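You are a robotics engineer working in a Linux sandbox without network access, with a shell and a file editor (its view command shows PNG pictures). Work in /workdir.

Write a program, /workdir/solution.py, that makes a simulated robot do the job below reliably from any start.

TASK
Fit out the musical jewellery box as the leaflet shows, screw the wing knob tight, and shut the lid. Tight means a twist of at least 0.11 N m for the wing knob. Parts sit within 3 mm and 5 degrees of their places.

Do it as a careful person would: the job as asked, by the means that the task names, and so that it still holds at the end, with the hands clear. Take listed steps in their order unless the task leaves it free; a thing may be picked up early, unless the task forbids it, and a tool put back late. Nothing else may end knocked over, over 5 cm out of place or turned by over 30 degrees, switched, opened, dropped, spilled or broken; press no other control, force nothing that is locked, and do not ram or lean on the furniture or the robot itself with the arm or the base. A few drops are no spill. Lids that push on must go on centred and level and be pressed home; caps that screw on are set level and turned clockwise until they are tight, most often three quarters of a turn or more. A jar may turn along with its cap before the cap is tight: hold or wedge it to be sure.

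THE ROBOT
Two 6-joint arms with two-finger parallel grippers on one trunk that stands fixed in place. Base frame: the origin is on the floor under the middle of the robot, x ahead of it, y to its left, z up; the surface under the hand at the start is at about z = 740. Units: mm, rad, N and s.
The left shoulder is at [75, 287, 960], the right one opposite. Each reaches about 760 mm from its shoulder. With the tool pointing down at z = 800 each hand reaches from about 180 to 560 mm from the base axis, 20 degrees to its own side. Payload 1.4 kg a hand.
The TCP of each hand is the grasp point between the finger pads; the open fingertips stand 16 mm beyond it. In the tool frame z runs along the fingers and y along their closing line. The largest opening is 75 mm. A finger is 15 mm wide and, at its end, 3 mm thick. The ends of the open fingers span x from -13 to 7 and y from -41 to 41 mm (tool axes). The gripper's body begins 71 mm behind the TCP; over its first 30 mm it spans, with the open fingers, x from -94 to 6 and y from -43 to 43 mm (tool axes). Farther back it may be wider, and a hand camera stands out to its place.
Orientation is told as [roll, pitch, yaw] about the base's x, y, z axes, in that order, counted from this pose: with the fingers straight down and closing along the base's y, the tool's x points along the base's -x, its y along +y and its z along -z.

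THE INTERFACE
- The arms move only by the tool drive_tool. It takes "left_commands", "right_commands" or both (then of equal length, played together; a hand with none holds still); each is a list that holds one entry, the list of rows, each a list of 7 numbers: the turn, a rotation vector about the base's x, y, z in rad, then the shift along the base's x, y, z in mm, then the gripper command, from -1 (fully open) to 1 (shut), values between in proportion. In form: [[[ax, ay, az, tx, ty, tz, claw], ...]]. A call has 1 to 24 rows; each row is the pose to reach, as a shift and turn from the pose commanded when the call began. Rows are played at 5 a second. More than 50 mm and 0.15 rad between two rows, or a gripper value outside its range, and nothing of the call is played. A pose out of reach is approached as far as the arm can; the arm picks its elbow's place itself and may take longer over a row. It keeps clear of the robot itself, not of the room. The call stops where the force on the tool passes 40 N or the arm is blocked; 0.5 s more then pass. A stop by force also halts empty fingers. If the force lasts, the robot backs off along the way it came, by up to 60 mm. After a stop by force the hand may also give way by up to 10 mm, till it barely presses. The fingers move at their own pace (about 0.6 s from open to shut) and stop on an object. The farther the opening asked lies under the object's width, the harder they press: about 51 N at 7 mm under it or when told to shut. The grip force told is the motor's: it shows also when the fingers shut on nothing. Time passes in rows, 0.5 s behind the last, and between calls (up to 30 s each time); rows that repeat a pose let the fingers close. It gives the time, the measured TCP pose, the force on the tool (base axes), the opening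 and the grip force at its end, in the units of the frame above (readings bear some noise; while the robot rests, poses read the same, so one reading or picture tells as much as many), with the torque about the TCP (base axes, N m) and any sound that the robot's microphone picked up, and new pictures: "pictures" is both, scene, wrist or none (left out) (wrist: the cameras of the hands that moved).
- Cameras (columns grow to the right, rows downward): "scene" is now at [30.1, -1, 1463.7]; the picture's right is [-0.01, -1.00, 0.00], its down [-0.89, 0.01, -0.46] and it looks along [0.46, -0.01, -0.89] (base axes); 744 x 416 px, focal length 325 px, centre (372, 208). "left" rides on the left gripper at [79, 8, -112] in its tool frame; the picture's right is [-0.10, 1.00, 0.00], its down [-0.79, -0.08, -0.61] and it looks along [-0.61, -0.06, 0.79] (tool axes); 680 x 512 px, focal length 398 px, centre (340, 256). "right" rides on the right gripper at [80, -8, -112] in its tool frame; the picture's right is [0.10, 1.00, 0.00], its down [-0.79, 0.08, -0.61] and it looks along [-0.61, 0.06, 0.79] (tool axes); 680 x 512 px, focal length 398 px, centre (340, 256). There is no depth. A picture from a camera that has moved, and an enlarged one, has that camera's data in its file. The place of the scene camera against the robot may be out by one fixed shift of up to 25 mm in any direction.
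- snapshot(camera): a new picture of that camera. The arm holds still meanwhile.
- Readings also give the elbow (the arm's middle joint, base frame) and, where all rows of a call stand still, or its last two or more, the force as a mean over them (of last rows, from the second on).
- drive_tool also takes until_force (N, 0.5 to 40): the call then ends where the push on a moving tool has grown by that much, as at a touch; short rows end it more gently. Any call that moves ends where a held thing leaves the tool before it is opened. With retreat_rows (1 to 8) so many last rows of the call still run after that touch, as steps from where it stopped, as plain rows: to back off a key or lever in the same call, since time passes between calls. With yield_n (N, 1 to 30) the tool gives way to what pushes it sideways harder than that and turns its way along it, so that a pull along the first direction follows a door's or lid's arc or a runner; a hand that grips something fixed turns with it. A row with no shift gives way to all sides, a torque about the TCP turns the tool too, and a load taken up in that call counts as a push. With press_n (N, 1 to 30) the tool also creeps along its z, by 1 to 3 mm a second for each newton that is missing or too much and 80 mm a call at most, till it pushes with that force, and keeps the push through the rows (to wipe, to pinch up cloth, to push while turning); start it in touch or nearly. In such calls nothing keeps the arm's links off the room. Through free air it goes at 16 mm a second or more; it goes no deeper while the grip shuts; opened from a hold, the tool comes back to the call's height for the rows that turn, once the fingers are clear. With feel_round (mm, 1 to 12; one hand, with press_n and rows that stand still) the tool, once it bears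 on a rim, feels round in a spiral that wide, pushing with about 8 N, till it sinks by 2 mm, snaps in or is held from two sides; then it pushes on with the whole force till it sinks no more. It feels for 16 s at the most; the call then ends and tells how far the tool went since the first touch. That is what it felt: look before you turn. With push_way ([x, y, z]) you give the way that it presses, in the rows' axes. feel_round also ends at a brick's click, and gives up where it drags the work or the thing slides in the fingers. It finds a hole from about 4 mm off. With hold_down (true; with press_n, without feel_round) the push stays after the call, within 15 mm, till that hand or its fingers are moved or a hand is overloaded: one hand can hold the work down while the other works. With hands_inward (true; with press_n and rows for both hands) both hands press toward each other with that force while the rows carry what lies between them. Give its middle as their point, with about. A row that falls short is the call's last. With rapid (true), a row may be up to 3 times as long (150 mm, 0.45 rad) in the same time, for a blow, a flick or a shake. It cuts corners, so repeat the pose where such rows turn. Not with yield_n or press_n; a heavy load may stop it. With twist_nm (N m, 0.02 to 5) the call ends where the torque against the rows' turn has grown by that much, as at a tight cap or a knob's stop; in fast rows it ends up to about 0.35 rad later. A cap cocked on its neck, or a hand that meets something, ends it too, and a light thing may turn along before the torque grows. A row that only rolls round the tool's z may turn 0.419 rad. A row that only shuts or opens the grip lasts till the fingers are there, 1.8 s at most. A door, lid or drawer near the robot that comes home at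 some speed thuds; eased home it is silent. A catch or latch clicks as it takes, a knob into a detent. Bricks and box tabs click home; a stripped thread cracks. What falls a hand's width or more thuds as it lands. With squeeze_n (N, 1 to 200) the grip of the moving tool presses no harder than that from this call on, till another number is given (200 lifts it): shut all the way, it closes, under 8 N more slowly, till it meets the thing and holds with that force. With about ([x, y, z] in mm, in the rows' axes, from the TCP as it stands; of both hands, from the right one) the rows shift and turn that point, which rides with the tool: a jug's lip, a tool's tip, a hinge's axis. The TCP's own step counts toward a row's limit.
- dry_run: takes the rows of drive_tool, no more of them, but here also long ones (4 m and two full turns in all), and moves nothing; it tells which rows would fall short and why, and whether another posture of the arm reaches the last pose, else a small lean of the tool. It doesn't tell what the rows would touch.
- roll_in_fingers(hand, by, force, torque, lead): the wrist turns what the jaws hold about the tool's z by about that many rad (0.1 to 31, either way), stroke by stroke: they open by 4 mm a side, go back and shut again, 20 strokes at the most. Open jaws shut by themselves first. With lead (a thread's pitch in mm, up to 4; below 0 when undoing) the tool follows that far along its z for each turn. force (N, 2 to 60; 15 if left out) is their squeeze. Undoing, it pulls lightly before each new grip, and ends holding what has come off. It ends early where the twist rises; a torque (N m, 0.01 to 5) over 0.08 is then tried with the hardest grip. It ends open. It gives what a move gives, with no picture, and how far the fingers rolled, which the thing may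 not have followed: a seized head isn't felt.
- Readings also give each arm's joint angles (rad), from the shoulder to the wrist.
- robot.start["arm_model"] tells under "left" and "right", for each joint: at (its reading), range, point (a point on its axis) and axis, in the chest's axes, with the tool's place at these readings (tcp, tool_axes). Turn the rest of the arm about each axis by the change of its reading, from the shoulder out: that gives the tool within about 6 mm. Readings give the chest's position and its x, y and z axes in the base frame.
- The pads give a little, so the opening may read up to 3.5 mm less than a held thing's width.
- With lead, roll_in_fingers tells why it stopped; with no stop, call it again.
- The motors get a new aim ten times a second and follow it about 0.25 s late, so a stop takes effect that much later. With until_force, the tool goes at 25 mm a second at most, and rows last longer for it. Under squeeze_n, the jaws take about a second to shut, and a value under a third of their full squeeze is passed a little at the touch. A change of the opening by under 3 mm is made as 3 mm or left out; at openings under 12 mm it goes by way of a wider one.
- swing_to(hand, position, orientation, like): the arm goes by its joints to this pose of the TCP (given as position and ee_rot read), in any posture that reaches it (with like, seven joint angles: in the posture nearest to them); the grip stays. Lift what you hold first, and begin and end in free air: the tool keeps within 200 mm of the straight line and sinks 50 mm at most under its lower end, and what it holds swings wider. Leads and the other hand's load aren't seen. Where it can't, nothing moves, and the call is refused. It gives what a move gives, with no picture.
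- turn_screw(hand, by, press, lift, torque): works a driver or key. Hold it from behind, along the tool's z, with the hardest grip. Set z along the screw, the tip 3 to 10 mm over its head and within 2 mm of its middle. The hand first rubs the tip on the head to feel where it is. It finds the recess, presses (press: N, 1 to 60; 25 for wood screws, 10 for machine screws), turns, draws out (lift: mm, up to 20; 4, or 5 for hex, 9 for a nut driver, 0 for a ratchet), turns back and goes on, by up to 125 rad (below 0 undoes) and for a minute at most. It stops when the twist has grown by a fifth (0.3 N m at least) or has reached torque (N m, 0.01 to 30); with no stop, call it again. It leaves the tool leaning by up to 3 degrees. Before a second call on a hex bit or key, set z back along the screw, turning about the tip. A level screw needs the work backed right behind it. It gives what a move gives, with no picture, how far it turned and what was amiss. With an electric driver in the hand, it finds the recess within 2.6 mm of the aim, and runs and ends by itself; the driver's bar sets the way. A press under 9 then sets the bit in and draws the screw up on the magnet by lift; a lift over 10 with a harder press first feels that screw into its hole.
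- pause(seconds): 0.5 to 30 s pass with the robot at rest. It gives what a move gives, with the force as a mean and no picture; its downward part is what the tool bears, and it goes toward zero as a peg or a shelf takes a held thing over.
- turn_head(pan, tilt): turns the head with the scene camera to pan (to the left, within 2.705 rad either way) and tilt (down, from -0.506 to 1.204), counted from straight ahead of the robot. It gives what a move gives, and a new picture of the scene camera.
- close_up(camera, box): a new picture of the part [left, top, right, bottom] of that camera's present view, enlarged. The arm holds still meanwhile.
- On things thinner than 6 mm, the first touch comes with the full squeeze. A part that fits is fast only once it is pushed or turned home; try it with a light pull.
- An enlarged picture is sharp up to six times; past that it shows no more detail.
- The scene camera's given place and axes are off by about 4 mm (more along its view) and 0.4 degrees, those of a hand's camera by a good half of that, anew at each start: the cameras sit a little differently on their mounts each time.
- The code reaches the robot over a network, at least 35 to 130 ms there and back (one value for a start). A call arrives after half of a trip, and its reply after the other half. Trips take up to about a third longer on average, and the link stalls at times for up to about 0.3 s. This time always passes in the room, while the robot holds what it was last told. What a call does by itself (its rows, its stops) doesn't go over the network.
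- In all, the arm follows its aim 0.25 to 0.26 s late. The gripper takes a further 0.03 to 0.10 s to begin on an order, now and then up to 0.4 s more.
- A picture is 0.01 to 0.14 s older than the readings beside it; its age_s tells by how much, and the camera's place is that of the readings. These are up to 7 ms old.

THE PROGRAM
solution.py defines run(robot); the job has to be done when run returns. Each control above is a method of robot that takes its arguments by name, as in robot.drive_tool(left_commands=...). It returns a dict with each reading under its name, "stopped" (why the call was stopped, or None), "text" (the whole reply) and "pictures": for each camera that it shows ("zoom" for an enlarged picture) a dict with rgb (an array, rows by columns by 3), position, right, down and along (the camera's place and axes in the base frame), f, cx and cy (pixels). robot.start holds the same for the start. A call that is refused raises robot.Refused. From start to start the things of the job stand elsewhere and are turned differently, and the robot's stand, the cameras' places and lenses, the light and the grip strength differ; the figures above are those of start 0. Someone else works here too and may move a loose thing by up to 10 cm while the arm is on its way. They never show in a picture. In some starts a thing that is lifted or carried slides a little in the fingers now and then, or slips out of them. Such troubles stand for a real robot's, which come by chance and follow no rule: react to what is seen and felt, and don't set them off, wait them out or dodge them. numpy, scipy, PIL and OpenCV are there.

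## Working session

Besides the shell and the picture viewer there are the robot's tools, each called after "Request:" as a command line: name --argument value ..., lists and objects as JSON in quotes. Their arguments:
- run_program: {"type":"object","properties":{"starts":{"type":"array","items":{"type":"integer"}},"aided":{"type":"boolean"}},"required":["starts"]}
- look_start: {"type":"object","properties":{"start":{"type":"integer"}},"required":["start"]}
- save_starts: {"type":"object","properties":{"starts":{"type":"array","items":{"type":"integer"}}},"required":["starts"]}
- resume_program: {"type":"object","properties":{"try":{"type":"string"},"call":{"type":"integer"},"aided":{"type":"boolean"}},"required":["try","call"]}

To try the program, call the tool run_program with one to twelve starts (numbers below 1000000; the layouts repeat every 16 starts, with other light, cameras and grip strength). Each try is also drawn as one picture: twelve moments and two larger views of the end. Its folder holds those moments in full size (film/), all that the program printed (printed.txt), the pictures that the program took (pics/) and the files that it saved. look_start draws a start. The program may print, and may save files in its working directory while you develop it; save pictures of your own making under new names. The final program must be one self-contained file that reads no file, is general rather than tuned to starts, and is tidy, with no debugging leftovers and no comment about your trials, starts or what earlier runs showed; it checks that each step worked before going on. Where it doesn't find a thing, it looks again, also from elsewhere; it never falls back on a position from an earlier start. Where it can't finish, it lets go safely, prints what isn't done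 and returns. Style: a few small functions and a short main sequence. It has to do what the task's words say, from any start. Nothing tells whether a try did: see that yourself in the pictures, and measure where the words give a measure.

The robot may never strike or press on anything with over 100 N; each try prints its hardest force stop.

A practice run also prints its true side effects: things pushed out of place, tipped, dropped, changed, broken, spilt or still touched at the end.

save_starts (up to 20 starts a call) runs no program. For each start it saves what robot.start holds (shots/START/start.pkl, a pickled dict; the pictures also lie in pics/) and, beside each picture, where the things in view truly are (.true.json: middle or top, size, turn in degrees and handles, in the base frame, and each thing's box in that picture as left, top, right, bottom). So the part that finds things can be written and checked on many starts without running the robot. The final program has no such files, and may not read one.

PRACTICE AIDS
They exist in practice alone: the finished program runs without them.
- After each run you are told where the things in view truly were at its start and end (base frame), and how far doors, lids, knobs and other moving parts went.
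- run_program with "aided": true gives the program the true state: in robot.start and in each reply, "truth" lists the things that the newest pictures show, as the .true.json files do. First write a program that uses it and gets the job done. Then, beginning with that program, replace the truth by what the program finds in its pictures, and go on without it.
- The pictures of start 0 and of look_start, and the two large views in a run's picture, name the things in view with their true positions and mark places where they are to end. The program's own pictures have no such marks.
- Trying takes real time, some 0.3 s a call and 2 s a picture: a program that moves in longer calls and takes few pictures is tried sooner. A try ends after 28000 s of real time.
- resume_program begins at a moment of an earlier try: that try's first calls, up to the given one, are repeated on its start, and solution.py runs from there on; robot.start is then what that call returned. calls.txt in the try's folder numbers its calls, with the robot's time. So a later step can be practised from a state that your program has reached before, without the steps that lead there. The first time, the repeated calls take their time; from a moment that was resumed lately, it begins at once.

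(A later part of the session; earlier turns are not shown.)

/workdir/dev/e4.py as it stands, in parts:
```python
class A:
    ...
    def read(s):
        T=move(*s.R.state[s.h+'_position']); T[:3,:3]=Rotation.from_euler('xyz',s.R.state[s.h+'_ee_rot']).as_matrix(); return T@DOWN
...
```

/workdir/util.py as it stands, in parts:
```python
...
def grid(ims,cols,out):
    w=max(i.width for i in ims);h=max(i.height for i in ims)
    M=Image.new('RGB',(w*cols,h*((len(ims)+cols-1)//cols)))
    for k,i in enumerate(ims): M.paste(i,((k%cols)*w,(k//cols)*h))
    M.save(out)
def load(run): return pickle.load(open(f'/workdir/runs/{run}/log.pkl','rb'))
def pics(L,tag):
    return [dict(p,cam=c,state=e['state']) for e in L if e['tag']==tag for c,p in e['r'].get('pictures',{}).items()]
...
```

```bash
cd /workdir && ls && wc -l src/*.py dev/*.py && cat src/a_geom.py src/b_shape.py src/c_fit.py
```

```text
d0
dev
mont.py
pics
runs
shots
solution.py
src
start0
util.py
   66 src/a_geom.py
   70 src/b_shape.py
  145 src/c_fit.py
   17 src/d_models.py
   36 src/e_arm.py
    4 dev/an2.py
   34 dev/base0.py
   14 dev/base1.py
   32 dev/c_box.py
   15 dev/c_box2.py
   22 dev/c_err.py
   44 dev/c_grip.py
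   29 dev/e1.py
   28 dev/e2.py
   30 dev/e3.py
   41 dev/e4.py
    2 dev/env.py
   14 dev/kin0.py
   20 dev/kin1.py
   46 dev/tools.py
  709 total
import cv2
import numpy as np
from scipy import ndimage
from scipy.spatial import ConvexHull
from scipy.spatial.transform import Rotation

TABLE = 740.0
DEG = np.pi / 180


# ---------------------------------------------------------------- poses

def move(x=0.0, y=0.0, z=0.0):
    T = np.eye(4)
    T[:3, 3] = x, y, z
    return T


def turn(axis, angle):
    i, j = {'x': (1, 2), 'y': (2, 0), 'z': (0, 1)}[axis]
    T = np.eye(4)
    T[i, i] = T[j, j] = np.cos(angle)
    T[j, i], T[i, j] = np.sin(angle), -np.sin(angle)
    return T


def inv(T):
    M = np.eye(4)
    M[:3, :3], M[:3, 3] = T[:3, :3].T, -T[:3, :3].T @ T[:3, 3]
    return M


def apply(T, points):
    return np.asarray(points, float) @ T[:3, :3].T + T[:3, 3]


def nudge(T, d):
    """T shifted by d[:3] and turned about its own origin by d[3:], both in the outer axes."""
    M = T.copy()
    M[:3, :3] = Rotation.from_rotvec(d[3:]).as_matrix() @ T[:3, :3]
    M[:3, 3] += d[:3]
    return M


def between(A, B):
    """The nudge that takes A to B."""
    return np.r_[B[:3, 3] - A[:3, 3], Rotation.from_matrix(B[:3, :3] @ A[:3, :3].T).as_rotvec()]


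def raised(T, height):
    return move(z=height) @ T


def heading(T):
    return np.arctan2(T[1, 0], T[0, 0])


def flat(x, y, yaw, z=TABLE):
    return move(x, y, z) @ turn('z', yaw)


def norm(v):
    return float(np.linalg.norm(v))


DOWN = turn('y', np.pi)


# ---------------------------------------------------------------- shapes

def block(x0, x1, y0, y1, z0, z1):
    return np.array([(x, y, z) for x in (x0, x1) for y in (y0, y1) for z in (z0, z1)], float)


def lathe(profile, x=0.0, y=0.0, sides=24):
    """An upright round body from (radius, height) pairs."""
    a = np.arange(sides) * 2 * np.pi / sides
    return np.array([(x + r * np.cos(t), y + r * np.sin(t), z) for r, z in profile for t in a])


def slab(length, width, radius, profile, sides=4):
    """A body with a rounded oblong plan from (inset, height) pairs."""
    points = []
    for k, (sx, sy) in enumerate(((1, 1), (-1, 1), (-1, -1), (1, -1))):
        for a in (k + np.linspace(0, 1, sides + 1)) * np.pi / 2:
            points += [(sx * (length / 2 - radius) + (radius - inset) * np.cos(a),
                        sy * (width / 2 - radius) + (radius - inset) * np.sin(a), z) for inset, z in profile]
    return np.array(points)


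class Shape:
    """A union of convex solids, with points spread along their edges."""

    def __init__(self, solids, step=2.0, crease=35):
        self.solids, self.planes, rows = solids, [], []
        self.corners = np.vstack(solids)
        first = 0
        for corners in solids:
            hull = ConvexHull(corners)
            self.planes.append(np.unique(hull.equations.round(5), axis=0))
            for i, others in enumerate(hull.neighbors):
                for k, j in enumerate(others):
                    n1, n2 = hull.equations[i, :3], hull.equations[j, :3]
                    if i < j and n1 @ n2 < 0.99999:
                        a, b = np.delete(hull.simplices[i], k)
                        n = max(1, round(norm(corners[b] - corners[a]) / step))
                        rows += [(first + a, first + b, (m + 0.5) / n, *n1, *n2) for m in range(n)]
            first += len(corners)
        rows = np.array(rows)
        self.ends, self.share = rows[:, :2].astype(int), rows[:, 2:3]
        a, b = self.corners[self.ends[:, 0]], self.corners[self.ends[:, 1]]
        self.points = a + (b - a) * self.share
        self.along = (b - a) / np.linalg.norm(b - a, axis=1, keepdims=True)
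        self.n1, self.n2 = rows[:, 3:6], rows[:, 6:9]
        self.sharp = (self.n1 * self.n2).sum(1) < np.cos(crease * DEG)
        touching = sum(((self.points @ p[:, :3].T + p[:, 3]).max(1) < 0.02).astype(int) for p in self.planes)
        self.free = touching < 2

    def hides(self, eye, points, margin=-0.05):
        """Which points lie behind or in the shape, grown by margin, as seen from eye."""
        hidden = np.zeros(len(points), bool)
        for p in self.planes:
            at_eye = p[:, :3] @ eye + p[:, 3] - margin
            at_point = points @ p[:, :3].T + p[:, 3] - margin
            cross = at_eye / (at_eye - at_point + 1e-12)
            enter = np.where((at_eye > 0) & (at_point <= 0), cross, 0).max(1)
            leave = np.where((at_eye <= 0) & (at_point > 0), cross, 1).min(1)
            hidden |= (enter < leave) & ~((at_eye > 0) & (at_point > 0)).any(1)
        return hidden

    def edges(self, eye):
        """The numbers of the edge points that show from eye."""
        sight = eye - self.points
        f1, f2 = (sight * self.n1).sum(1) > 0, (sight * self.n2).sum(1) > 0
        found = np.flatnonzero(self.free & ((f1 != f2) | (self.sharp & f1)))
        return found[~self.hides(eye, self.points[found])]


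# ---------------------------------------------------------------- fitting shapes to pictures

class View:
    """A picture and the pose of its camera."""

    def __init__(self, picture, shift=np.eye(4)):
        self.rgb, self.f = picture['rgb'], picture['f']
        self.centre = np.array([picture['cx'], picture['cy']]) - 0.5
        self.size = np.array(self.rgb.shape[1::-1])
        pose = move(*picture['position'])
        pose[:3, :3] = Rotation.from_matrix(np.c_[picture['right'], picture['down'], picture['along']]).as_matrix()
        self.pose = shift @ pose
        self.tone = cv2.GaussianBlur(np.log(self.rgb.astype(np.float32) + 20), (0, 0), 0.7)
        self.blockers = []

    @property
    def eye(self):
        return self.pose[:3, 3]

    def project(self, points):
        p = apply(inv(self.pose), points)
        return self.centre + self.f * p[..., :2] / np.maximum(p[..., 2:], 1)

    def on_level(self, pixels, z):
        rays = np.c_[(np.reshape(pixels, (-1, 2)) - self.centre) / self.f, np.ones(np.size(pixels) // 2)]
        rays = rays @ self.pose[:3, :3].T
        return self.eye + rays * (z - self.eye[2]) / rays[:, 2:]

    def shows(self, points, border=4):
        uv = self.project(points)
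        seen = ((uv > border) & (uv < self.size - 1 - border)).all(1)
        for shape, T, margin in self.blockers:
            seen[seen] = ~shape.hides(apply(inv(T), self.eye), apply(inv(T), points[seen]), margin)
        return seen

    def sample(self, uv):
        uv = uv.astype(np.float32)
        return cv2.remap(self.tone, uv[..., 0], uv[..., 1], cv2.INTER_LINEAR, borderMode=cv2.BORDER_REPLICATE)


def contrast(step):
    """How much two neighbouring tones differ; a change of hue counts more than one of brightness."""
    grey = step.mean(-1, keepdims=True)
    return np.sqrt(grey[..., 0] ** 2 + 3 * ((step - grey) ** 2).sum(-1))


def outline(view, shape, T):
    """The edge points of a posed shape that the view shows: numbers, places, pixels and unit normals."""
    index = shape.edges(apply(inv(T), view.eye))
    index = index[view.shows(apply(T, shape.points[index]))]
    points = apply(T, shape.points[index])
    uv = view.project(points)
    tangent = view.project(points + 0.1 * shape.along[index] @ T[:3, :3].T) - uv
    normal = tangent[:, ::-1] * (1, -1) / (np.linalg.norm(tangent, axis=1, keepdims=True) + 1e-9)
    return index, points, uv, normal


def edge_profiles(view, uv, normal, reach):
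    """Edge strength, from 0 to 1, at whole pixels along each normal."""
    offsets = np.arange(-reach - 2, reach + 3)
    line = uv[:, None] + offsets[:, None] * normal[:, None]
    side = (normal[:, ::-1] * (1, -1))[:, None]
    tones = [view.sample(line + k * side) for k in (-1.5, 0, 1.5)]
    mean = sum(tones) / 3
    across = contrast(mean[:, 2:] - mean[:, :-2]) / 2
    along = contrast(tones[2] - tones[0])[:, 1:-1] / 3
    strength = np.maximum(across - 0.8 * along - 0.006, 0)
    return strength / (strength + 0.03), across


def match_edges(view, uv, normal, reach):
    """For each point, the offset along its normal to the likeliest edge, and how sure that edge is."""
    strength, across = edge_profiles(view, uv, normal, reach)
    peak = (across[:, 1:-1] >= across[:, 2:]) & (across[:, 1:-1] > across[:, :-2])
    offsets = np.arange(-reach, reach + 1)
    merit = peak * strength[:, 1:-1] * np.exp(-0.5 * (offsets / (0.7 * reach)) ** 2)
    best, rows = merit.argmax(1), np.arange(len(uv))
    a, b, c = (across[rows, best + k] for k in range(3))
    fine = np.clip(0.5 * (a - c) / (a - 2 * b + c - 1e-9), -0.5, 0.5)
    return offsets[best] + fine, (peak * strength[:, 1:-1])[rows, best]


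def refine(views, shape, T, spread, reaches=(10, 6, 4, 3, 2), prior=None):
    """Draws a posed shape onto the edges in the views; spread is the prior's doubt in mm and rad.

    Gives the pose, the share of its outline that is borne out, and the pose's information matrix."""
    prior = T if prior is None else prior
    belief = np.diag(1 / np.asarray(spread, float) ** 2)
    support, information = 0.0, belief
    for reach in reaches:
        rows, offsets, sure = [], [], []
        for view in views:
            _, points, uv, normal = outline(view, shape, T)
            if len(uv):
                offset, weight = match_edges(view, uv, normal, reach)
                local = apply(inv(view.pose), points)
                slope = np.c_[normal, -(normal * local[:, :2]).sum(1) / local[:, 2]] * view.f / local[:, 2:]
                slope = slope @ view.pose[:3, :3].T
                rows.append(np.c_[slope, np.cross(points - T[:3, 3], slope)])
                offsets.append(offset)
                sure.append(weight)
        if sum(map(len, rows)) < 10:
            return T, 0.0, belief
        rows, offsets, sure = np.vstack(rows), np.concatenate(offsets), np.concatenate(sure)
        d, back = np.zeros(6), between(T, prior)
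        for scale in reach * np.array([0.7, 0.45, 0.3, 0.22]):
            weight = sure / (1 + ((offsets - rows @ d) / scale) ** 2) ** 2 / max(1.0, 2 * scale) ** 2
            information = belief + rows.T @ (rows * weight[:, None])
            d = np.linalg.solve(information, rows.T @ (weight * offsets) + belief @ back)
        support = float(np.mean(sure * np.exp(-0.5 * (offsets - rows @ d) ** 2)))
        T = nudge(T, d)
    return T, support, information


def slide_onto(view, shape, T, reach_mm, turns=(0.0,), keep=3):
    """The best few poses among those that are T slid across the view and turned about the vertical."""
    depth = apply(inv(view.pose), T[:3, 3])[2]
    reach = reach_mm * view.f / depth
    cell = max(1.0, min(reach / 14, 1.2 * view.f / depth))
    tone = cv2.GaussianBlur(view.tone, (0, 0), 0.45 * cell) if cell > 1.5 else view.tone
    tone = cv2.warpAffine(tone, np.float32([[1 / cell, 0, 0], [0, 1 / cell, 0]]),
                          tuple((view.size / cell).astype(int).tolist()), borderMode=cv2.BORDER_REPLICATE)
    gy, gx = np.gradient(tone, axis=(0, 1))
    slopes = np.array([contrast(gx * np.cos(a) + gy * np.sin(a)) for a in np.arange(8) * np.pi / 8])
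    maps = np.maximum(slopes - np.roll(slopes, 4, 0) - 0.006, 0)
    maps = maps / (maps + 0.04)
    n = int(np.ceil(reach / cell))
    maps = np.pad(maps, ((0, 0), (n + 1, n + 2), (n + 1, n + 2)), constant_values=0.1)
    windows = np.lib.stride_tricks.sliding_window_view(maps, (2 * n + 1, 2 * n + 1), (1, 2))
    found = []
    for angle in turns:
        M = nudge(T, np.array([0, 0, 0, 0, 0, angle]))
        _, _, uv, normal = outline(view, shape, M)
        if len(uv) < 10:
            continue
        thin = 1 + len(uv) // 350
        col, row = (np.round(uv[::thin] / cell).astype(int) + 1).T
        sector = np.round(np.arctan2(normal[::thin, 1], normal[::thin, 0]) * 8 / np.pi).astype(int) % 8
        score = windows[sector, row, col].mean(0)
        for r, c in np.argwhere((score == ndimage.maximum_filter(score, 5)) & (score > 0.75 * score.max())):
            shift = view.pose[:3, :2] @ (c - n, r - n) * cell * depth / view.f
            found.append((score[r, c], move(*shift) @ M))
    return [M for _, M in sorted(found, key=lambda item: -item[0])[:keep]]
```

```bash
cd /workdir && cat src/d_models.py src/e_arm.py dev/env.py dev/tools.py dev/base1.py dev/e4.py dev/c_box.py
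```

```text
# ---------------------------------------------------------------- the gripper and the kit

FINGER = ((15.7, -5.9, 6.2, 2.68), (-14.1, -27.6, 8.5, 6.1), (-51.3, -51.3, 8.5, 21.5), (-69, -64, 8.5, 21.6))


def fingers(gap, sections=FINGER):
    """Both fingers in the tool frame, from their sections: z, least x, greatest x and thickness."""
    rings = [[(x, gap / 2 + y, z) for x, y in ((a, 0), (b, 0), (b, thick), (a, 0.8 * thick))]
             for z, a, b, thick in sections]
    return [np.array(p + q) * (1, side, 1) for side in (1, -1) for p, q in zip(rings, rings[1:])]


def gripper(gap):
    return Shape(fingers(gap) + [block(-94, 9, -gap / 2 - 24, gap / 2 + 24, -80, -68),
                                 block(-94, 6, -50, 50, -105, -78)], step=8)


# ---------------------------------------------------------------- the arms

SIDE = {'left': -1, 'right': 1}
LOW = np.array([-2.58, -1.53, 0.42, -1.535, 0.035, -2.059])
HIGH = np.array([3.01, 2.05, 3.05, 1.535, 3.106, 2.059])
SLACK = np.array([0.006, 0.022, 0.019, 0.015, 0.012, 0.011])  # rad by which friction holds a joint back
WRIST_TO_TCP = move(44, 0, 166.25)


def forward(side, q):
    s = SIDE[side]
    return (move(60, -300 * s, 960) @ turn('z', s * q[0]) @ move(20) @ turn('y', q[1]) @ move(z=264)
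            @ turn('y', q[2]) @ move(-60, 0, 245) @ turn('y', q[3]) @ move(z=74)
            @ turn('x', s * (q[4] - np.pi / 2)) @ turn('z', s * q[5]) @ WRIST_TO_TCP)


def joints(side, T):
    """The joint angles for a tool pose; out of reach, the elbow comes out below its range."""
    s, forearm = SIDE[side], np.hypot(60, 245)
    wrist = (T @ inv(WRIST_TO_TCP))[:3, 3] - (60, -300 * s, 960)
    swing = np.arctan2(wrist[1], wrist[0])
    B = turn('z', -swing) @ T
    pitch = np.arctan2(B[0, 2], B[2, 2]) % (2 * np.pi)
    out, up = np.hypot(*wrist[:2]) - 20 - 74 * np.sin(pitch), wrist[2] - 74 * np.cos(pitch)
    c = (out ** 2 + up ** 2 - 264 ** 2 - forearm ** 2) / (2 * 264 * forearm)
    bend = np.arccos(np.clip(c, -1, 1))
    shoulder = np.arctan2(out, up) - np.arctan2(forearm * np.sin(bend), 264 + forearm * np.cos(bend))
    elbow = bend + np.arctan2(60, 245)
    return np.array([s * swing, shoulder, elbow - max(c - 1, 0), pitch - shoulder - elbow,
                     np.pi / 2 - s * np.arcsin(np.clip(B[1, 2], -1, 1)), s * np.arctan2(B[1, 0], B[1, 1])])


def leeway(q):
    return float(np.minimum(q - LOW, HIGH - q).min())
import glob
for f in sorted(glob.glob('/workdir/src/*.py'))+['/workdir/dev/tools.py']: exec(compile(open(f).read(),f,'exec'))
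import sys,glob,pickle,os,time
sys.path.insert(0,'/workdir')
from PIL import Image, ImageDraw
from util import grid,load,pics
def overlay(view,items,scale=1,color=None):
    img=cv2.resize(view.rgb,None,fx=scale,fy=scale,interpolation=cv2.INTER_CUBIC).copy()
    for shape,T in items:
        _,_,uv,nm=outline(view,shape,T)
        if not len(uv): continue
        off,w=match_edges(view,uv,nm,2)
        for p,o,ww in zip(uv,off,w):
            c=color or ((0,255,0) if ww>0.2 and abs(o)<1 else (255,0,255))
            cv2.circle(img,tuple(np.round(((p+.5)*scale-.5)*16).astype(int).tolist()),12,c,-1,cv2.LINE_AA,4)
    return Image.fromarray(img)
def toolpose(st,h):
    T=move(*st[h+'_position']); T[:3,:3]=Rotation.from_euler('xyz',st[h+'_ee_rot']).as_matrix(); return T@DOWN
def calibrate(build,par,free,groups,rounds=(4,3,3,2,2),step=2.0,crease=35,spread=(50,50,50,.2,.2,.2)):
    """groups: list of [views,T]; refines the named dimensions together with the poses"""
    from scipy.optimize import least_squares
    par=dict(par)
    for reach in rounds:
        S=Shape(build(**par),step,crease); obs=[]
        for g in groups:
            if len(g)==2: g+=[g[1].copy(),spread]
            g[1]=refine(g[0],S,g[1],g[3],(reach,reach),prior=g[2])[0]
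            o=[]
            for v in g[0]:
                idx,_,uv,nm=outline(v,S,g[1])
                if not len(uv): continue
                off,w=match_edges(v,uv,nm,reach); o.append((v,idx,uv+nm*off[:,None],nm,np.sqrt(w)))
            obs.append(o)
        def res(x):
            C=np.vstack(build(**{**par,**dict(zip(free,x))})); P=C[S.ends[:,0]]*(1-S.share)+C[S.ends[:,1]]*S.share
            out=[(x[:len(free)]-x0[:len(free)])*0.5]
            for k,(g,o) in enumerate(zip(groups,obs)):
                d=x[len(free)+6*k:][:6]; T=nudge(g[1],d); out.append(np.repeat(between(g[2],T)/np.array(g[3])/10,100))
                out+=[((v.project(apply(T,P[idx]))-q)*nm).sum(1)*w for v,idx,q,nm,w in o]
            return np.concatenate(out)
        x0=np.r_[[par[f] for f in free],np.zeros(6*len(groups))]
        s=least_squares(res,x0,loss='cauchy',f_scale=0.25*reach,max_nfev=8,x_scale='jac')
        par.update(zip(free,s.x))
        for k,g in enumerate(groups): g[1]=nudge(g[1],s.x[len(free)+6*k:][:6])
    print({k:round(float(v),2) for k,v in par.items()},'rms',np.median(np.abs(s.fun)).round(2))
    return par
np.set_printoptions(suppress=True,linewidth=200,precision=2)
def dd(d): return np.r_[d[:3],d[3:]/DEG].round(2)

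import pickle
class Rec:
    """logs every call"""
    def __init__(s,robot): s._r=robot; s.start=robot.start; s.Refused=robot.Refused; s.log=[]; s.tag=None; s.state={k:v for k,v in robot.start.items() if k!='pictures'}
    def __getattr__(s,name):
        def f(**kw):
            r=getattr(s._r,name)(**kw)
            if 'left_position' in r: s.state={k:v for k,v in r.items() if k!='pictures'}
            s.log.append(dict(name=name,tag=s.tag,kw=kw,r=r,state=s.state)); return r
        return f
    def save(s): pickle.dump(s.log,open('log.pkl','wb'))
np.set_printoptions(suppress=True,linewidth=200,precision=2)
def dd(d): return np.r_[d[:3],d[3:]/DEG].round(2)
class A:
    def __init__(s,R,h): s.R=R; s.h=h; s.aim=s.read(); s.claw=-1
    def read(s):
        T=move(*s.R.state[s.h+'_position']); T[:3,:3]=Rotation.from_euler('xyz',s.R.state[s.h+'_ee_rot']).as_matrix(); return T@DOWN
    def q(s): return joints(s.h,s.read())
    def play(s,qs,**kw):
        P=[forward(s.h,q) for q in qs]
        for i in range(0,len(P),24):
            rows=[list(np.roll(between(s.aim,T),3))+[s.claw] for T in P[i:i+24]]
            r=s.R.drive_tool(**{s.h+'_commands':[rows]},**kw); s.aim=P[i:i+24][-1]
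            ex=[k for k in r if 'reach' in k]
            if r['stopped'] or ex: print('!!',r['stopped'],[r[k] for k in ex]); s.aim=s.read(); return r
        return r
    def go(s,T,step=22):
        q0,q1=s.q(),joints(s.h,T); d=between(s.read(),T)
        n=int(np.ceil(max(norm(d[:3])/step,norm(d[3:])/0.075,2)))+1
        u=np.sign(q1-q0)*SLACK*np.minimum(1,np.abs(q1-q0)/0.01)*.85
        u0=joints(s.h,s.aim)-q0
        t=np.arange(1,n+1)/n; t=t*t*(3-2*t)*.6+.4*t
        return s.play([q0+(u+u0)/2]+[q0+(q1-q0)*a+u for a in t]+[q1+u])
    def settle(s,T,rec,n=8,mode=0):
        qt=joints(s.h,T); prev=None
        for it in range(n):
            q=s.q(); e=qt-q; u=joints(s.h,s.aim)-q
            rec.append((it,between(s.read(),T),e,u,q))
            sg=np.sign(e); act=np.abs(e)>np.array([.0005,.0005,.0007,.001,.001,.002])
            stuck=(np.abs(q-prev)<0.3*np.abs(e)) if prev is not None else np.zeros(6,bool)
            push=np.where(sg*u>0.6*SLACK,sg*u+stuck*0.1*SLACK,0.7*SLACK)
            un=np.where(act,sg*push+e*0.9,0.5*u)
            prev=q; s.play([q+un]*(1+mode))
def run(robot):
    R=Rec(robot); rec=[]
    try:
        a=A(R,'right'); rng=np.random.default_rng(0)
        for k in range(16):
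            while True:
                T=flat(*(np.array([400,-200])+rng.uniform(-1,1,2)*[110,130]),rng.uniform(-.9,.9),850)@turn('y',rng.uniform(-.4,0))@DOWN
                if leeway(joints('right',T))>.08: break
            a.go(T); r=[]; a.settle(T,r,mode=k%2); rec.append(r)
            T=raised(T,-8); a.go(T,4); r=[]; a.settle(T,r,n=5,mode=k%2); rec.append(r)
    finally: R.save(); pickle.dump(rec,open('rec.pkl','wb'))
exec(open('/workdir/dev/env.py').read())
def box(wall=7,lin=3,top=31,fl=5,slot=3.2,sx=35,px=21,py=36,ph=17,pr=2.4,tipr=1.3,lidh=33,fr=18,lw=7,hx=67,hl=11,hr=2,ft=4,hz=34,gap=0.15):
    X,Y=112-wall,67-wall
    S=[block(-112,112,-67,-Y,0,34),block(-112,112,Y,67,0,34),block(-112,-X,-Y,Y,0,34),block(X,112,-Y,Y,0,34),block(-X,X,-Y,Y,0,fl)]
    for s in (1,-1):
        for a,b in ((-X+lin,-sx-slot),(-sx+slot,sx-slot),(sx+slot,X-lin)): S.append(block(a,b,s*Y,s*(Y-lin),fl,top))
        for t in (1,-1): S.append(block(s*X,s*(X-lin),t*slot,t*Y,fl,top))
        S.append(lathe([(pr,fl),(pr,ph-4),(tipr,ph)],s*px,py,12))
        S.append(lathe([(hr,s*hx-hl),(hr,s*hx+hl)],hz,67,12)[:,::-1])
    a,b=112-lw,67-lw
    S+=[block(-112,112,67+gap,134-b,34-lidh,34),block(-112,112,134+b,201,34-lidh,34),block(-112,-a,134-b,134+b,34-lidh,34),block(a,112,134-b,134+b,34-lidh,34)]
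    c,d,z0,z1=112-fr,67-fr,34-lidh,34-lidh+ft
    S+=[block(-a,a,134-b,134-d,z0,z1),block(-a,a,134+d,134+b,z0,z1),block(-a,-c,134-d,134+d,z0,z1),block(c,a,134-d,134+d,z0,z1)]
    return S
import inspect
par={k:v.default for k,v in inspect.signature(box).parameters.items()}
def handview(p):
    h=p['cam'] if p['cam']!='zoom' else p['hand']
    v=View(p); v.blockers=[(gripper(p['state'][h+'_finger_gap']),toolpose(p['state'],h),4)]; return v
if __name__=='__main__':
    S=Shape(box(),3); T0=flat(440,-55,-90*DEG); G=[]
    for run in ('008_start0','008_start16'):
        L=load(run)
        for h in ('right','left'):
            for p in pics(L,'box_'+h):
                v=handview(p); t=time.time()
                c=slide_onto(v,S,T0,25,turns=np.arange(-6,7,2)*DEG)
                T,sup,_=max((refine([v],S,M,(20,20,20,.1,.1,.1),(16,12,8,6,4,3,2)) for M in c),key=lambda r:r[1])
                G.append([[v],T,p,h,run,sup])
    print([round(g[5],2) for g in G],time.time()-t)
    pickle.dump([(g[1],g[2],g[3],g[4],g[5]) for g in G],open('/tmp/boxfits.pkl','wb'))
    grid([overlay(g[0][0],[(S,g[1])]) for g in (G[0],G[3],G[16],G[30])],2,'/tmp/a.png')
```

```bash
cd /workdir && cat util.py dev/base0.py dev/e2.py dev/c_grip.py | head -150; ls runs shots/0 shots/0/pics d0; python3 -c "
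import json;d=json.load(open('shots/0/pics/000_scene.true.json'));print(json.dumps(d)[:3000])"
```

```text
import numpy as np, pickle
from PIL import Image, ImageDraw
def proj(p,P):
    d=np.array(P,float)-p['position']; z=d@p['along']
    return np.stack([p['cx']+p['f']*(d@p['right'])/z,p['cy']+p['f']*(d@p['down'])/z],-1)
def crop(p,P,mm,out=256):
    u,v=proj(p,P); z=(np.array(P)-p['position'])@p['along']; h=mm*p['f']/z/2
    return Image.fromarray(p['rgb']).crop((int(u-h),int(v-h),int(u+h),int(v+h))).resize((out,out),Image.BICUBIC)
def grid(ims,cols,out):
    w=max(i.width for i in ims);h=max(i.height for i in ims)
    M=Image.new('RGB',(w*cols,h*((len(ims)+cols-1)//cols)))
    for k,i in enumerate(ims): M.paste(i,((k%cols)*w,(k//cols)*h))
    M.save(out)
def load(run): return pickle.load(open(f'/workdir/runs/{run}/log.pkl','rb'))
def pics(L,tag):
    return [dict(p,cam=c,state=e['state']) for e in L if e['tag']==tag for c,p in e['r'].get('pictures',{}).items()]
def im(p): return Image.fromarray(p['rgb'])
import numpy as np, pickle
from scipy.spatial.transform import Rotation as Rot
R0=np.diag([-1.,1,-1])
def ori(roll=0,pitch=0,yaw=0): return Rot.from_euler('xyz',[roll,pitch,yaw]).as_matrix()@R0
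def oriy(yaw,pitch=0,roll=0): return ori(np.radians(roll),np.radians(pitch),np.radians(yaw))
def proj(p,P):
    d=np.array(P,float)-p['position']; z=d@p['along']
    return np.stack([p['cx']+p['f']*(d@p['right'])/z,p['cy']+p['f']*(d@p['down'])/z],-1)
class Dev:
    def __init__(s,robot):
        s.robot=robot; s.r=robot.start; s.log=[]; s.g={'left':-1,'right':-1}
    def call(s,name,tag=None,**kw):
        r=getattr(s.robot,name)(**kw)
        if 'left_position' in r: s.r=r
        s.log.append(dict(name=name,tag=tag,kw=kw,r=r,state={k:v for k,v in s.r.items() if k!='pictures'})); return r
    def pose(s,h): return np.array(s.r[h+'_position'],float),ori(*s.r[h+'_ee_rot'])
    def rel(s,h,d,w=(0,0,0),g=None,step=35,hold=0,n=None,tag=None,**kw):
        d=np.array(d,float);w=np.array(w,float)
        if g is not None: s.g[h]=g
        n=n or int(max(1,np.ceil(np.linalg.norm(d)/step),np.ceil(np.linalg.norm(w)/0.14)))
        k=int(np.ceil((n+hold)/24)); n=int(np.ceil(n/k))
        for j in range(k):
            rows=[list(w/k*(i+1)/n)+list(d/k*(i+1)/n)+[s.g[h]] for i in range(n)]
            if j==k-1: rows+= [rows[-1]]*min(hold,24-n)
            r=s.call('drive_tool',tag=tag,**{h+'_commands':[rows]},**kw)
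            if r['stopped']: print('stopped',r['stopped']); break
        return r
    def go(s,h,p,R=None,**kw):
        p0,R_=s.pose(h)
        w=Rot.from_matrix(R@R_.T).as_rotvec() if R is not None else (0,0,0)
        return s.rel(h,np.array(p,float)-p0,w,**kw)
    def snap(s,c,tag=None): return s.call('snapshot',tag=tag,camera=c)['pictures'][c]
    def zoom(s,c,box,tag=None): return s.call('close_up',tag=tag,camera=c,box=[float(b) for b in box])['pictures']['zoom']
    def save(s): pickle.dump(s.log,open('log.pkl','wb'))
def run(robot):
    D=Dev(robot); h='right'; rec=[]
    try:
        p=np.array([400.,-200,860]); R=oriy(0)
        r=D.call('swing_to',hand=h,position=list(p),orientation=[0,0,0]); print(r['text'][-300:])
        def note(tag): rec.append((tag,D.r['time'],p.copy(),R.copy(),*D.pose(h),D.r[h+'_contact_force']))
        note('swing')
        for k in range(4): D.call('pause',seconds=1); note('pause')
        for ax in (2,0,1):
            for st,n in ((-2,10),(2,20),(-2,10)) if ax==2 else ((-1,7),(1,14),(-1,7)):
                for k in range(n):
                    d=np.zeros(3); d[ax]=st; D.rel(h,d); p=p+d; note('xyz'[ax])
            D.call('pause',seconds=3); note('pause')
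        for ax in (0,1,2):
            for st,n in ((-.01,5),(.01,10),(-.01,5)):
                for k in range(n):
                    w=np.zeros(3); w[ax]=st; D.rel(h,[0,0,0],w); R=Rot.from_rotvec(w).as_matrix()@R; note('r'+'xyz'[ax])
        rng=np.random.default_rng(0)
        for k in range(24):
            t=np.array([400.,-200,860])+rng.uniform(-1,1,3)*[60,100,30]; Rt=oriy(rng.uniform(-40,40),rng.uniform(-15,5),rng.uniform(-8,8))
            D.rel(h,t-p,Rot.from_matrix(Rt@R.T).as_rotvec(),step=20,hold=2); p,R=t,Rt; note('rand')
            q=ik(h,p,R); rows=[]
            for a in (1,-.8,.64,-.5,.38,-.28,.2,-.13,.08,-.04,0):
                pp,RR=fk(h,q+a*np.array([.02,.04,.04,.04,.04,.05]))
                rows+=[list(Rot.from_matrix(RR@R.T).as_rotvec())+list(pp-p)+[-1]]*2
            if k%2: D.call('drive_tool',right_commands=[rows]); note('dither')
            else: D.call('pause',seconds=3); note('rest')
    finally: D.save(); pickle.dump(rec,open('rec.pkl','wb'))
exec(open('/workdir/dev/env.py').read())
def fingers(gap=75,**p):
    out=[]
    sec=[(p['z%d'%k],p['a%d'%k],p['b%d'%k],p['t%d'%k],p['u%d'%k]) for k in range(5)]
    for s in (1,-1):
        for A,B in zip(sec,sec[1:]):
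            out.append(np.array([(x,s*(gap/2+y),z) for z,a,b,t,u in (A,B) for x,y in ((a,0),(b,0),(b,t),(a,u))]))
    return out
par={}
for k,r in enumerate([(16,-5,6.5,2.5,2.),(-8,-21,6.5,8,6),(-50,-49,6.5,27,17),(-60,-62,6.5,28,18),(-70,-85,6.5,28,18)]):
    par.update({n+str(k):v for n,v in zip('zabtu',r)})
body=Shape([block(-100,20,-90,90,-200,-72)])
def masked(p):
    g=cv2.GaussianBlur(p['rgb'].astype(np.float32),(0,0),0.6).max(-1)
    lo=np.percentile(g,75)
    m=np.clip((g/lo-0.55)*5+.5,0,1) if p['rgb'].shape[0]==512 else np.clip((g/lo-0.75)*8+.5,0,1)
    return dict(p,rgb=np.repeat((40+m*150).astype(np.uint8)[...,None],3,-1))
G=[]
for run in ('008_start16','008_start0'):
    L=load(run)
    for k in range(5):
        P=pics(L,'grip%d'%k)
        if not P: continue
        p=P[1]; v=View(p); T=toolpose(p['state'],'right'); S=Shape(fingers(**par),crease=170)
        c=slide_onto(v,S,T,35,turns=np.arange(-6,7,2)*DEG)
        T2,sup,_=max((refine([v],S,M,(20,20,20,.05,.05,.05)) for M in c),key=lambda r:r[1]); print(sup,dd(between(T,T2)))
        v.blockers=[(body,T2,0)]
        if k in(1,2): G.append([[v],T2,T2,(30,30,30,.1,.1,.1)])
nh=len(G)
for s in range(12):
    st=pickle.load(open(f'shots/{s}/start.pkl','rb'))
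    for h in ('left','right'):
        v=View(masked(st['pictures'][h])); T=toolpose(st,h); pass
        G.append([[v],T])
free=[k for k in par if k not in('z0','z4','t4','b4','b1','b2','b3','u0','u1','u2','u3','u4')]
par=calibrate(fingers,par,free,G,rounds=(12,8,6,4,3,2),crease=170,spread=(2,2,2,.002,.002,.002))
pickle.dump(par,open('/tmp/fpar.pkl','wb'))
S=Shape(fingers(**par),crease=170)
d=[]
for k,s in enumerate(range(12)):
    st=pickle.load(open(f'shots/{s}/start.pkl','rb'))
    for j,h in enumerate(('left','right')): d.append(dd(between(np.eye(4),inv(toolpose(st,h))@G[nh+2*k+j][1])))
print([dd(between(g[2],g[1])) for g in G[:nh]]);print(np.mean(d,0),np.std(d,0))
grid([overlay(g[0][0],[(S,g[1])]) for g in (G[0],G[1],G[nh],G[nh+3])],2,'/tmp/a.png')
d0:
log0.pkl
log1.pkl
log10.pkl
log11.pkl
log12.pkl
log13.pkl
log14.pkl
log15.pkl
log2.pkl
log3.pkl
log4.pkl
log5.pkl
log6.pkl
log7.pkl
log8.pkl
log9.pkl

runs:
002_start1
003_start0
004_start0
004_start1
004_start2
004_start3
004_start4
004_start5
004_start6
004_start7
005_start10
005_start11
005_start12
005_start13
005_start14
005_start15
005_start8
005_start9
006_start0
007_start0
008_start0
008_start16
009_start1

shots/0:
pics
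start.pkl

shots/0/pics:
000_left.json
000_left.png
000_left.true.json
000_right.json
000_right.png
000_right.true.json
000_scene.json
000_scene.png
000_scene.true.json
{"time_s": 0.0, "things": [{"name": "jewellery box", "centre": [440.0, -55.0, 757.0], "size": [224.0, 134.0, 34.0], "yaw": -90.0, "tilt": 0, "foot_top_z": [740.0, 774.0], "box": [340, 167, 433, 221]}, {"name": "long divider", "centre": [332.0, 202.0, 761.0], "size": [209.0, 5.0, 26.0], "yaw": 15.0, "tilt": 0, "foot_top_z": [748.0, 774.0], "box": [279, 246, 288, 276]}, {"name": "short divider", "centre": [344.0, 158.0, 761.0], "size": [119.0, 5.0, 26.0], "yaw": 15.0, "tilt": 0, "foot_top_z": [748.0, 774.0], "box": [292, 205, 304, 253]}, {"name": "short divider", "centre": [355.0, 115.0, 761.0], "size": [119.0, 5.0, 26.0], "yaw": 15.0, "tilt": 0, "foot_top_z": [748.0, 774.0], "box": [310, 201, 323, 248]}, {"name": "music movement", "centre": [434.0, -292.0, 757.0], "size": [56.0, 44.0, 35.0], "yaw": 152.0, "tilt": 0, "foot_top_z": [740.0, 775.0], "box": [465, 185, 489, 211]}, {"name": "movement cover", "centre": [355.0, 349.0, 756.0], "size": [62.0, 52.0, 5.0], "yaw": -22.0, "tilt": 0, "foot_top_z": [754.0, 759.0], "box": [203, 211, 236, 240]}, {"name": "ring roll", "centre": [604.0, -331.0, 757.0], "size": [21.0, 53.0, 33.0], "yaw": -26.0, "tilt": 0, "foot_top_z": [740.0, 773.0]}, {"name": "ring roll", "centre": [295.0, -402.0, 757.0], "size": [21.0, 53.0, 33.0], "yaw": -42.0, "tilt": 0, "foot_top_z": [740.0, 773.0], "box": [521, 237, 548, 259]}, {"name": "ring roll", "centre": [615.0, -398.0, 757.0], "size": [21.0, 53.0, 33.0], "yaw": -105.0, "tilt": 0, "foot_top_z": [740.0, 773.0], "box": [507, 129, 512, 144]}, {"name": "watch pillow", "centre": [287.0, -101.0, 757.0], "size": [62.0, 49.0, 35.0], "yaw":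 -46.0, "tilt": 0, "foot_top_z": [740.0, 775.0], "box": [392, 235, 423, 267]}, {"name": "watch pillow", "centre": [425.0, -212.0, 757.0], "size": [62.0, 49.0, 35.0], "yaw": 14.0, "tilt": 0, "foot_top_z": [740.0, 775.0], "box": [435, 185, 462, 213]}, {"name": "earring pad", "centre": [579.0, -244.0, 755.0], "size": [62.0, 52.0, 30.0], "yaw": -44.0, "tilt": 0, "foot_top_z": [740.0, 770.0], "box": [438, 145, 458, 164]}, {"name": "divider rack", "centre": [344.0, 158.0, 748.0], "size": [125.0, 90.0, 16.0], "yaw": -75.0, "tilt": 0, "foot_top_z": [740.0, 756.0], "box": [275, 209, 328, 255]}, {"name": "jewellery box glass lid", "centre": [575.0, -55.0, 753.0], "handles": [[642.0, -55.0, 758.0]], "moves": "turns", "axis": [0.0, 1.0, 0.0], "pivot": [507.0, -55.0, 774.0], "now": 180.0, "shut_open": [0.0, 180.0], "box": [342, 128, 428, 169]}, {"name": "parts rest", "centre": [378.0, 339.0, 747.0], "size": [130.0, 60.0, 14.0], "yaw": -22.0, "tilt": 0, "foot_top_z": [740.0, 754.0], "box": [202, 194, 252, 246]}]}
```

View /workdir/start0/pics/000_scene.png

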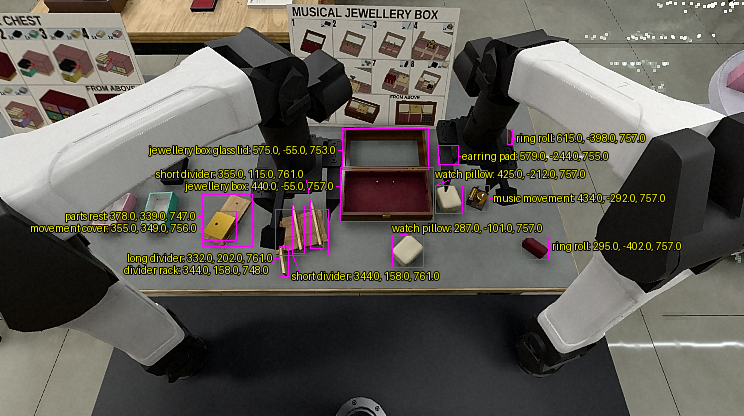

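```bash
cd /workdir && cat > /tmp/v.py <<'E'
exec(open('/workdir/dev/env.py').read())
L=load('006_start0')
tags=[]
for e in L:
    if e['tag'] and e['r'].get('pictures'): tags.append((e['tag'],list(e['r']['pictures'])))
print(tags)
ims=[]
for t in ('mov','mov2','pad','roll','rack','rack_side','cover','cover_side','knob','knob2'):
    P=pics(L,t)
    ims.append(Image.fromarray(P[-1]['rgb']).resize((476,358)))
grid(ims,4,'/tmp/a.png')
L=pickle.load(open('d0/log0.pkl','rb'))
print([ (list(r.get('pictures',{}))) for r in L])
for t in L[0]['truth']['things'] if isinstance(L[0]['truth'],dict) else L[0]['truth']: print({k:v for k,v in t.items() if k!='box'})
E
python3 /tmp/v.py
```

```text
[('box_hi', ['right']), ('box_hi', ['zoom']), ('box_hi', ['zoom']), ('box_hi', ['zoom']), ('box_lo', ['right']), ('box_lo', ['zoom']), ('box_lo', ['zoom']), ('box_lo', ['zoom']), ('box_top', ['right']), ('box_top', ['zoom']), ('box_top', ['zoom']), ('box_top', ['zoom']), ('box_side', ['right']), ('box_side', ['zoom']), ('box_side', ['zoom']), ('box_side', ['zoom']), ('mov', ['right']), ('mov', ['zoom']), ('mov2', ['right']), ('mov2', ['zoom']), ('pad', ['right']), ('roll', ['right']), ('g-0.5', ['right']), ('g0.0', ['right']), ('g0.5', ['right']), ('g0.8', ['right']), ('g1.0', ['right']), ('rack', ['left']), ('rack', ['zoom']), ('rack', ['zoom']), ('rack', ['zoom']), ('rack_side', ['left']), ('rack_side', ['zoom']), ('rack_side', ['zoom']), ('rack_side', ['zoom']), ('cover', ['left']), ('cover', ['zoom']), ('cover', ['zoom']), ('cover', ['zoom']), ('cover_side', ['left']), ('cover_side', ['zoom']), ('cover_side', ['zoom']), ('cover_side', ['zoom']), ('knob', ['left']), ('knob', ['zoom']), ('knob2', ['left']), ('knob2', ['zoom'])]
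[['scene'], ['zoom'], ['zoom'], ['zoom'], ['zoom'], ['zoom'], ['zoom']]
{'name': 'jewellery box', 'centre': [440.0, -55.0, 757.0], 'size': [224.0, 134.0, 34.0], 'yaw': -90.0, 'tilt': 0, 'foot_top_z': [740.0, 774.0]}
{'name': 'long divider', 'centre': [332.0, 202.0, 761.0], 'size': [209.0, 5.0, 26.0], 'yaw': 15.0, 'tilt': 0, 'foot_top_z': [748.0, 774.0]}
{'name': 'short divider', 'centre': [344.0, 158.0, 761.0], 'size': [119.0, 5.0, 26.0], 'yaw': 15.0, 'tilt': 0, 'foot_top_z': [748.0, 774.0]}
{'name': 'short divider', 'centre': [355.0, 115.0, 761.0], 'size': [119.0, 5.0, 26.0], 'yaw': 15.0, 'tilt': 0, 'foot_top_z': [748.0, 774.0]}
{'name': 'music movement', 'centre': [434.0, -292.0, 757.0], 'size': [56.0, 44.0, 35.0], 'yaw': 152.0, 'tilt': 0, 'foot_top_z': [740.0, 775.0]}
{'name': 'movement cover', 'centre': [355.0, 349.0, 756.0], 'size': [62.0, 52.0, 5.0], 'yaw': -22.0, 'tilt': 0, 'foot_top_z': [754.0, 759.0]}
{'name': 'ring roll', 'centre': [604.0, -331.0, 757.0], 'size': [21.0, 53.0, 33.0], 'yaw': -26.0, 'tilt': 0, 'foot_top_z': [740.0, 773.0]}
{'name': 'ring roll', 'centre': [295.0, -402.0, 757.0], 'size': [21.0, 53.0, 33.0], 'yaw': -42.0, 'tilt': 0, 'foot_top_z': [740.0, 773.0]}
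{'name': 'ring roll', 'centre': [615.0, -398.0, 757.0], 'size': [21.0, 53.0, 33.0], 'yaw': -105.0, 'tilt': 0, 'foot_top_z': [740.0, 773.0]}
{'name': 'watch pillow', 'centre': [287.0, -101.0, 757.0], 'size': [62.0, 49.0, 35.0], 'yaw': -46.0, 'tilt': 0, 'foot_top_z': [740.0, 775.0]}
{'name': 'watch pillow', 'centre': [425.0, -212.0, 757.0], 'size': [62.0, 49.0, 35.0], 'yaw': 14.0, 'tilt': 0, 'foot_top_z': [740.0, 775.0]}
{'name': 'earring pad', 'centre': [579.0, -244.0, 755.0], 'size': [62.0, 52.0, 30.0], 'yaw': -44.0, 'tilt': 0, 'foot_top_z': [740.0, 770.0]}
{'name': 'wing knob', 'centre': [509.0, 225.0, 746.0], 'size': [31.0, 12.0, 26.0], 'yaw': 23.0, 'tilt': 108, 'foot_top_z': [736.0, 755.0]}
{'name': 'card drawer', 'centre': [388.0, 504.0, 755.0], 'size': [56.0, 105.0, 30.0], 'yaw': -87.0, 'tilt': 0, 'foot_top_z': [740.0, 770.0]}
{'name': 'card drawer', 'centre': [388.0, 615.0, 755.0], 'size': [56.0, 105.0, 30.0], 'yaw': -94.0, 'tilt': 0, 'foot_top_z': [740.0, 770.0]}
{'name': 'parts rest', 'centre': [378.0, 339.0, 747.0], 'size': [130.0, 60.0, 14.0], 'yaw': -22.0, 'tilt': 0, 'foot_top_z': [740.0, 754.0]}
```

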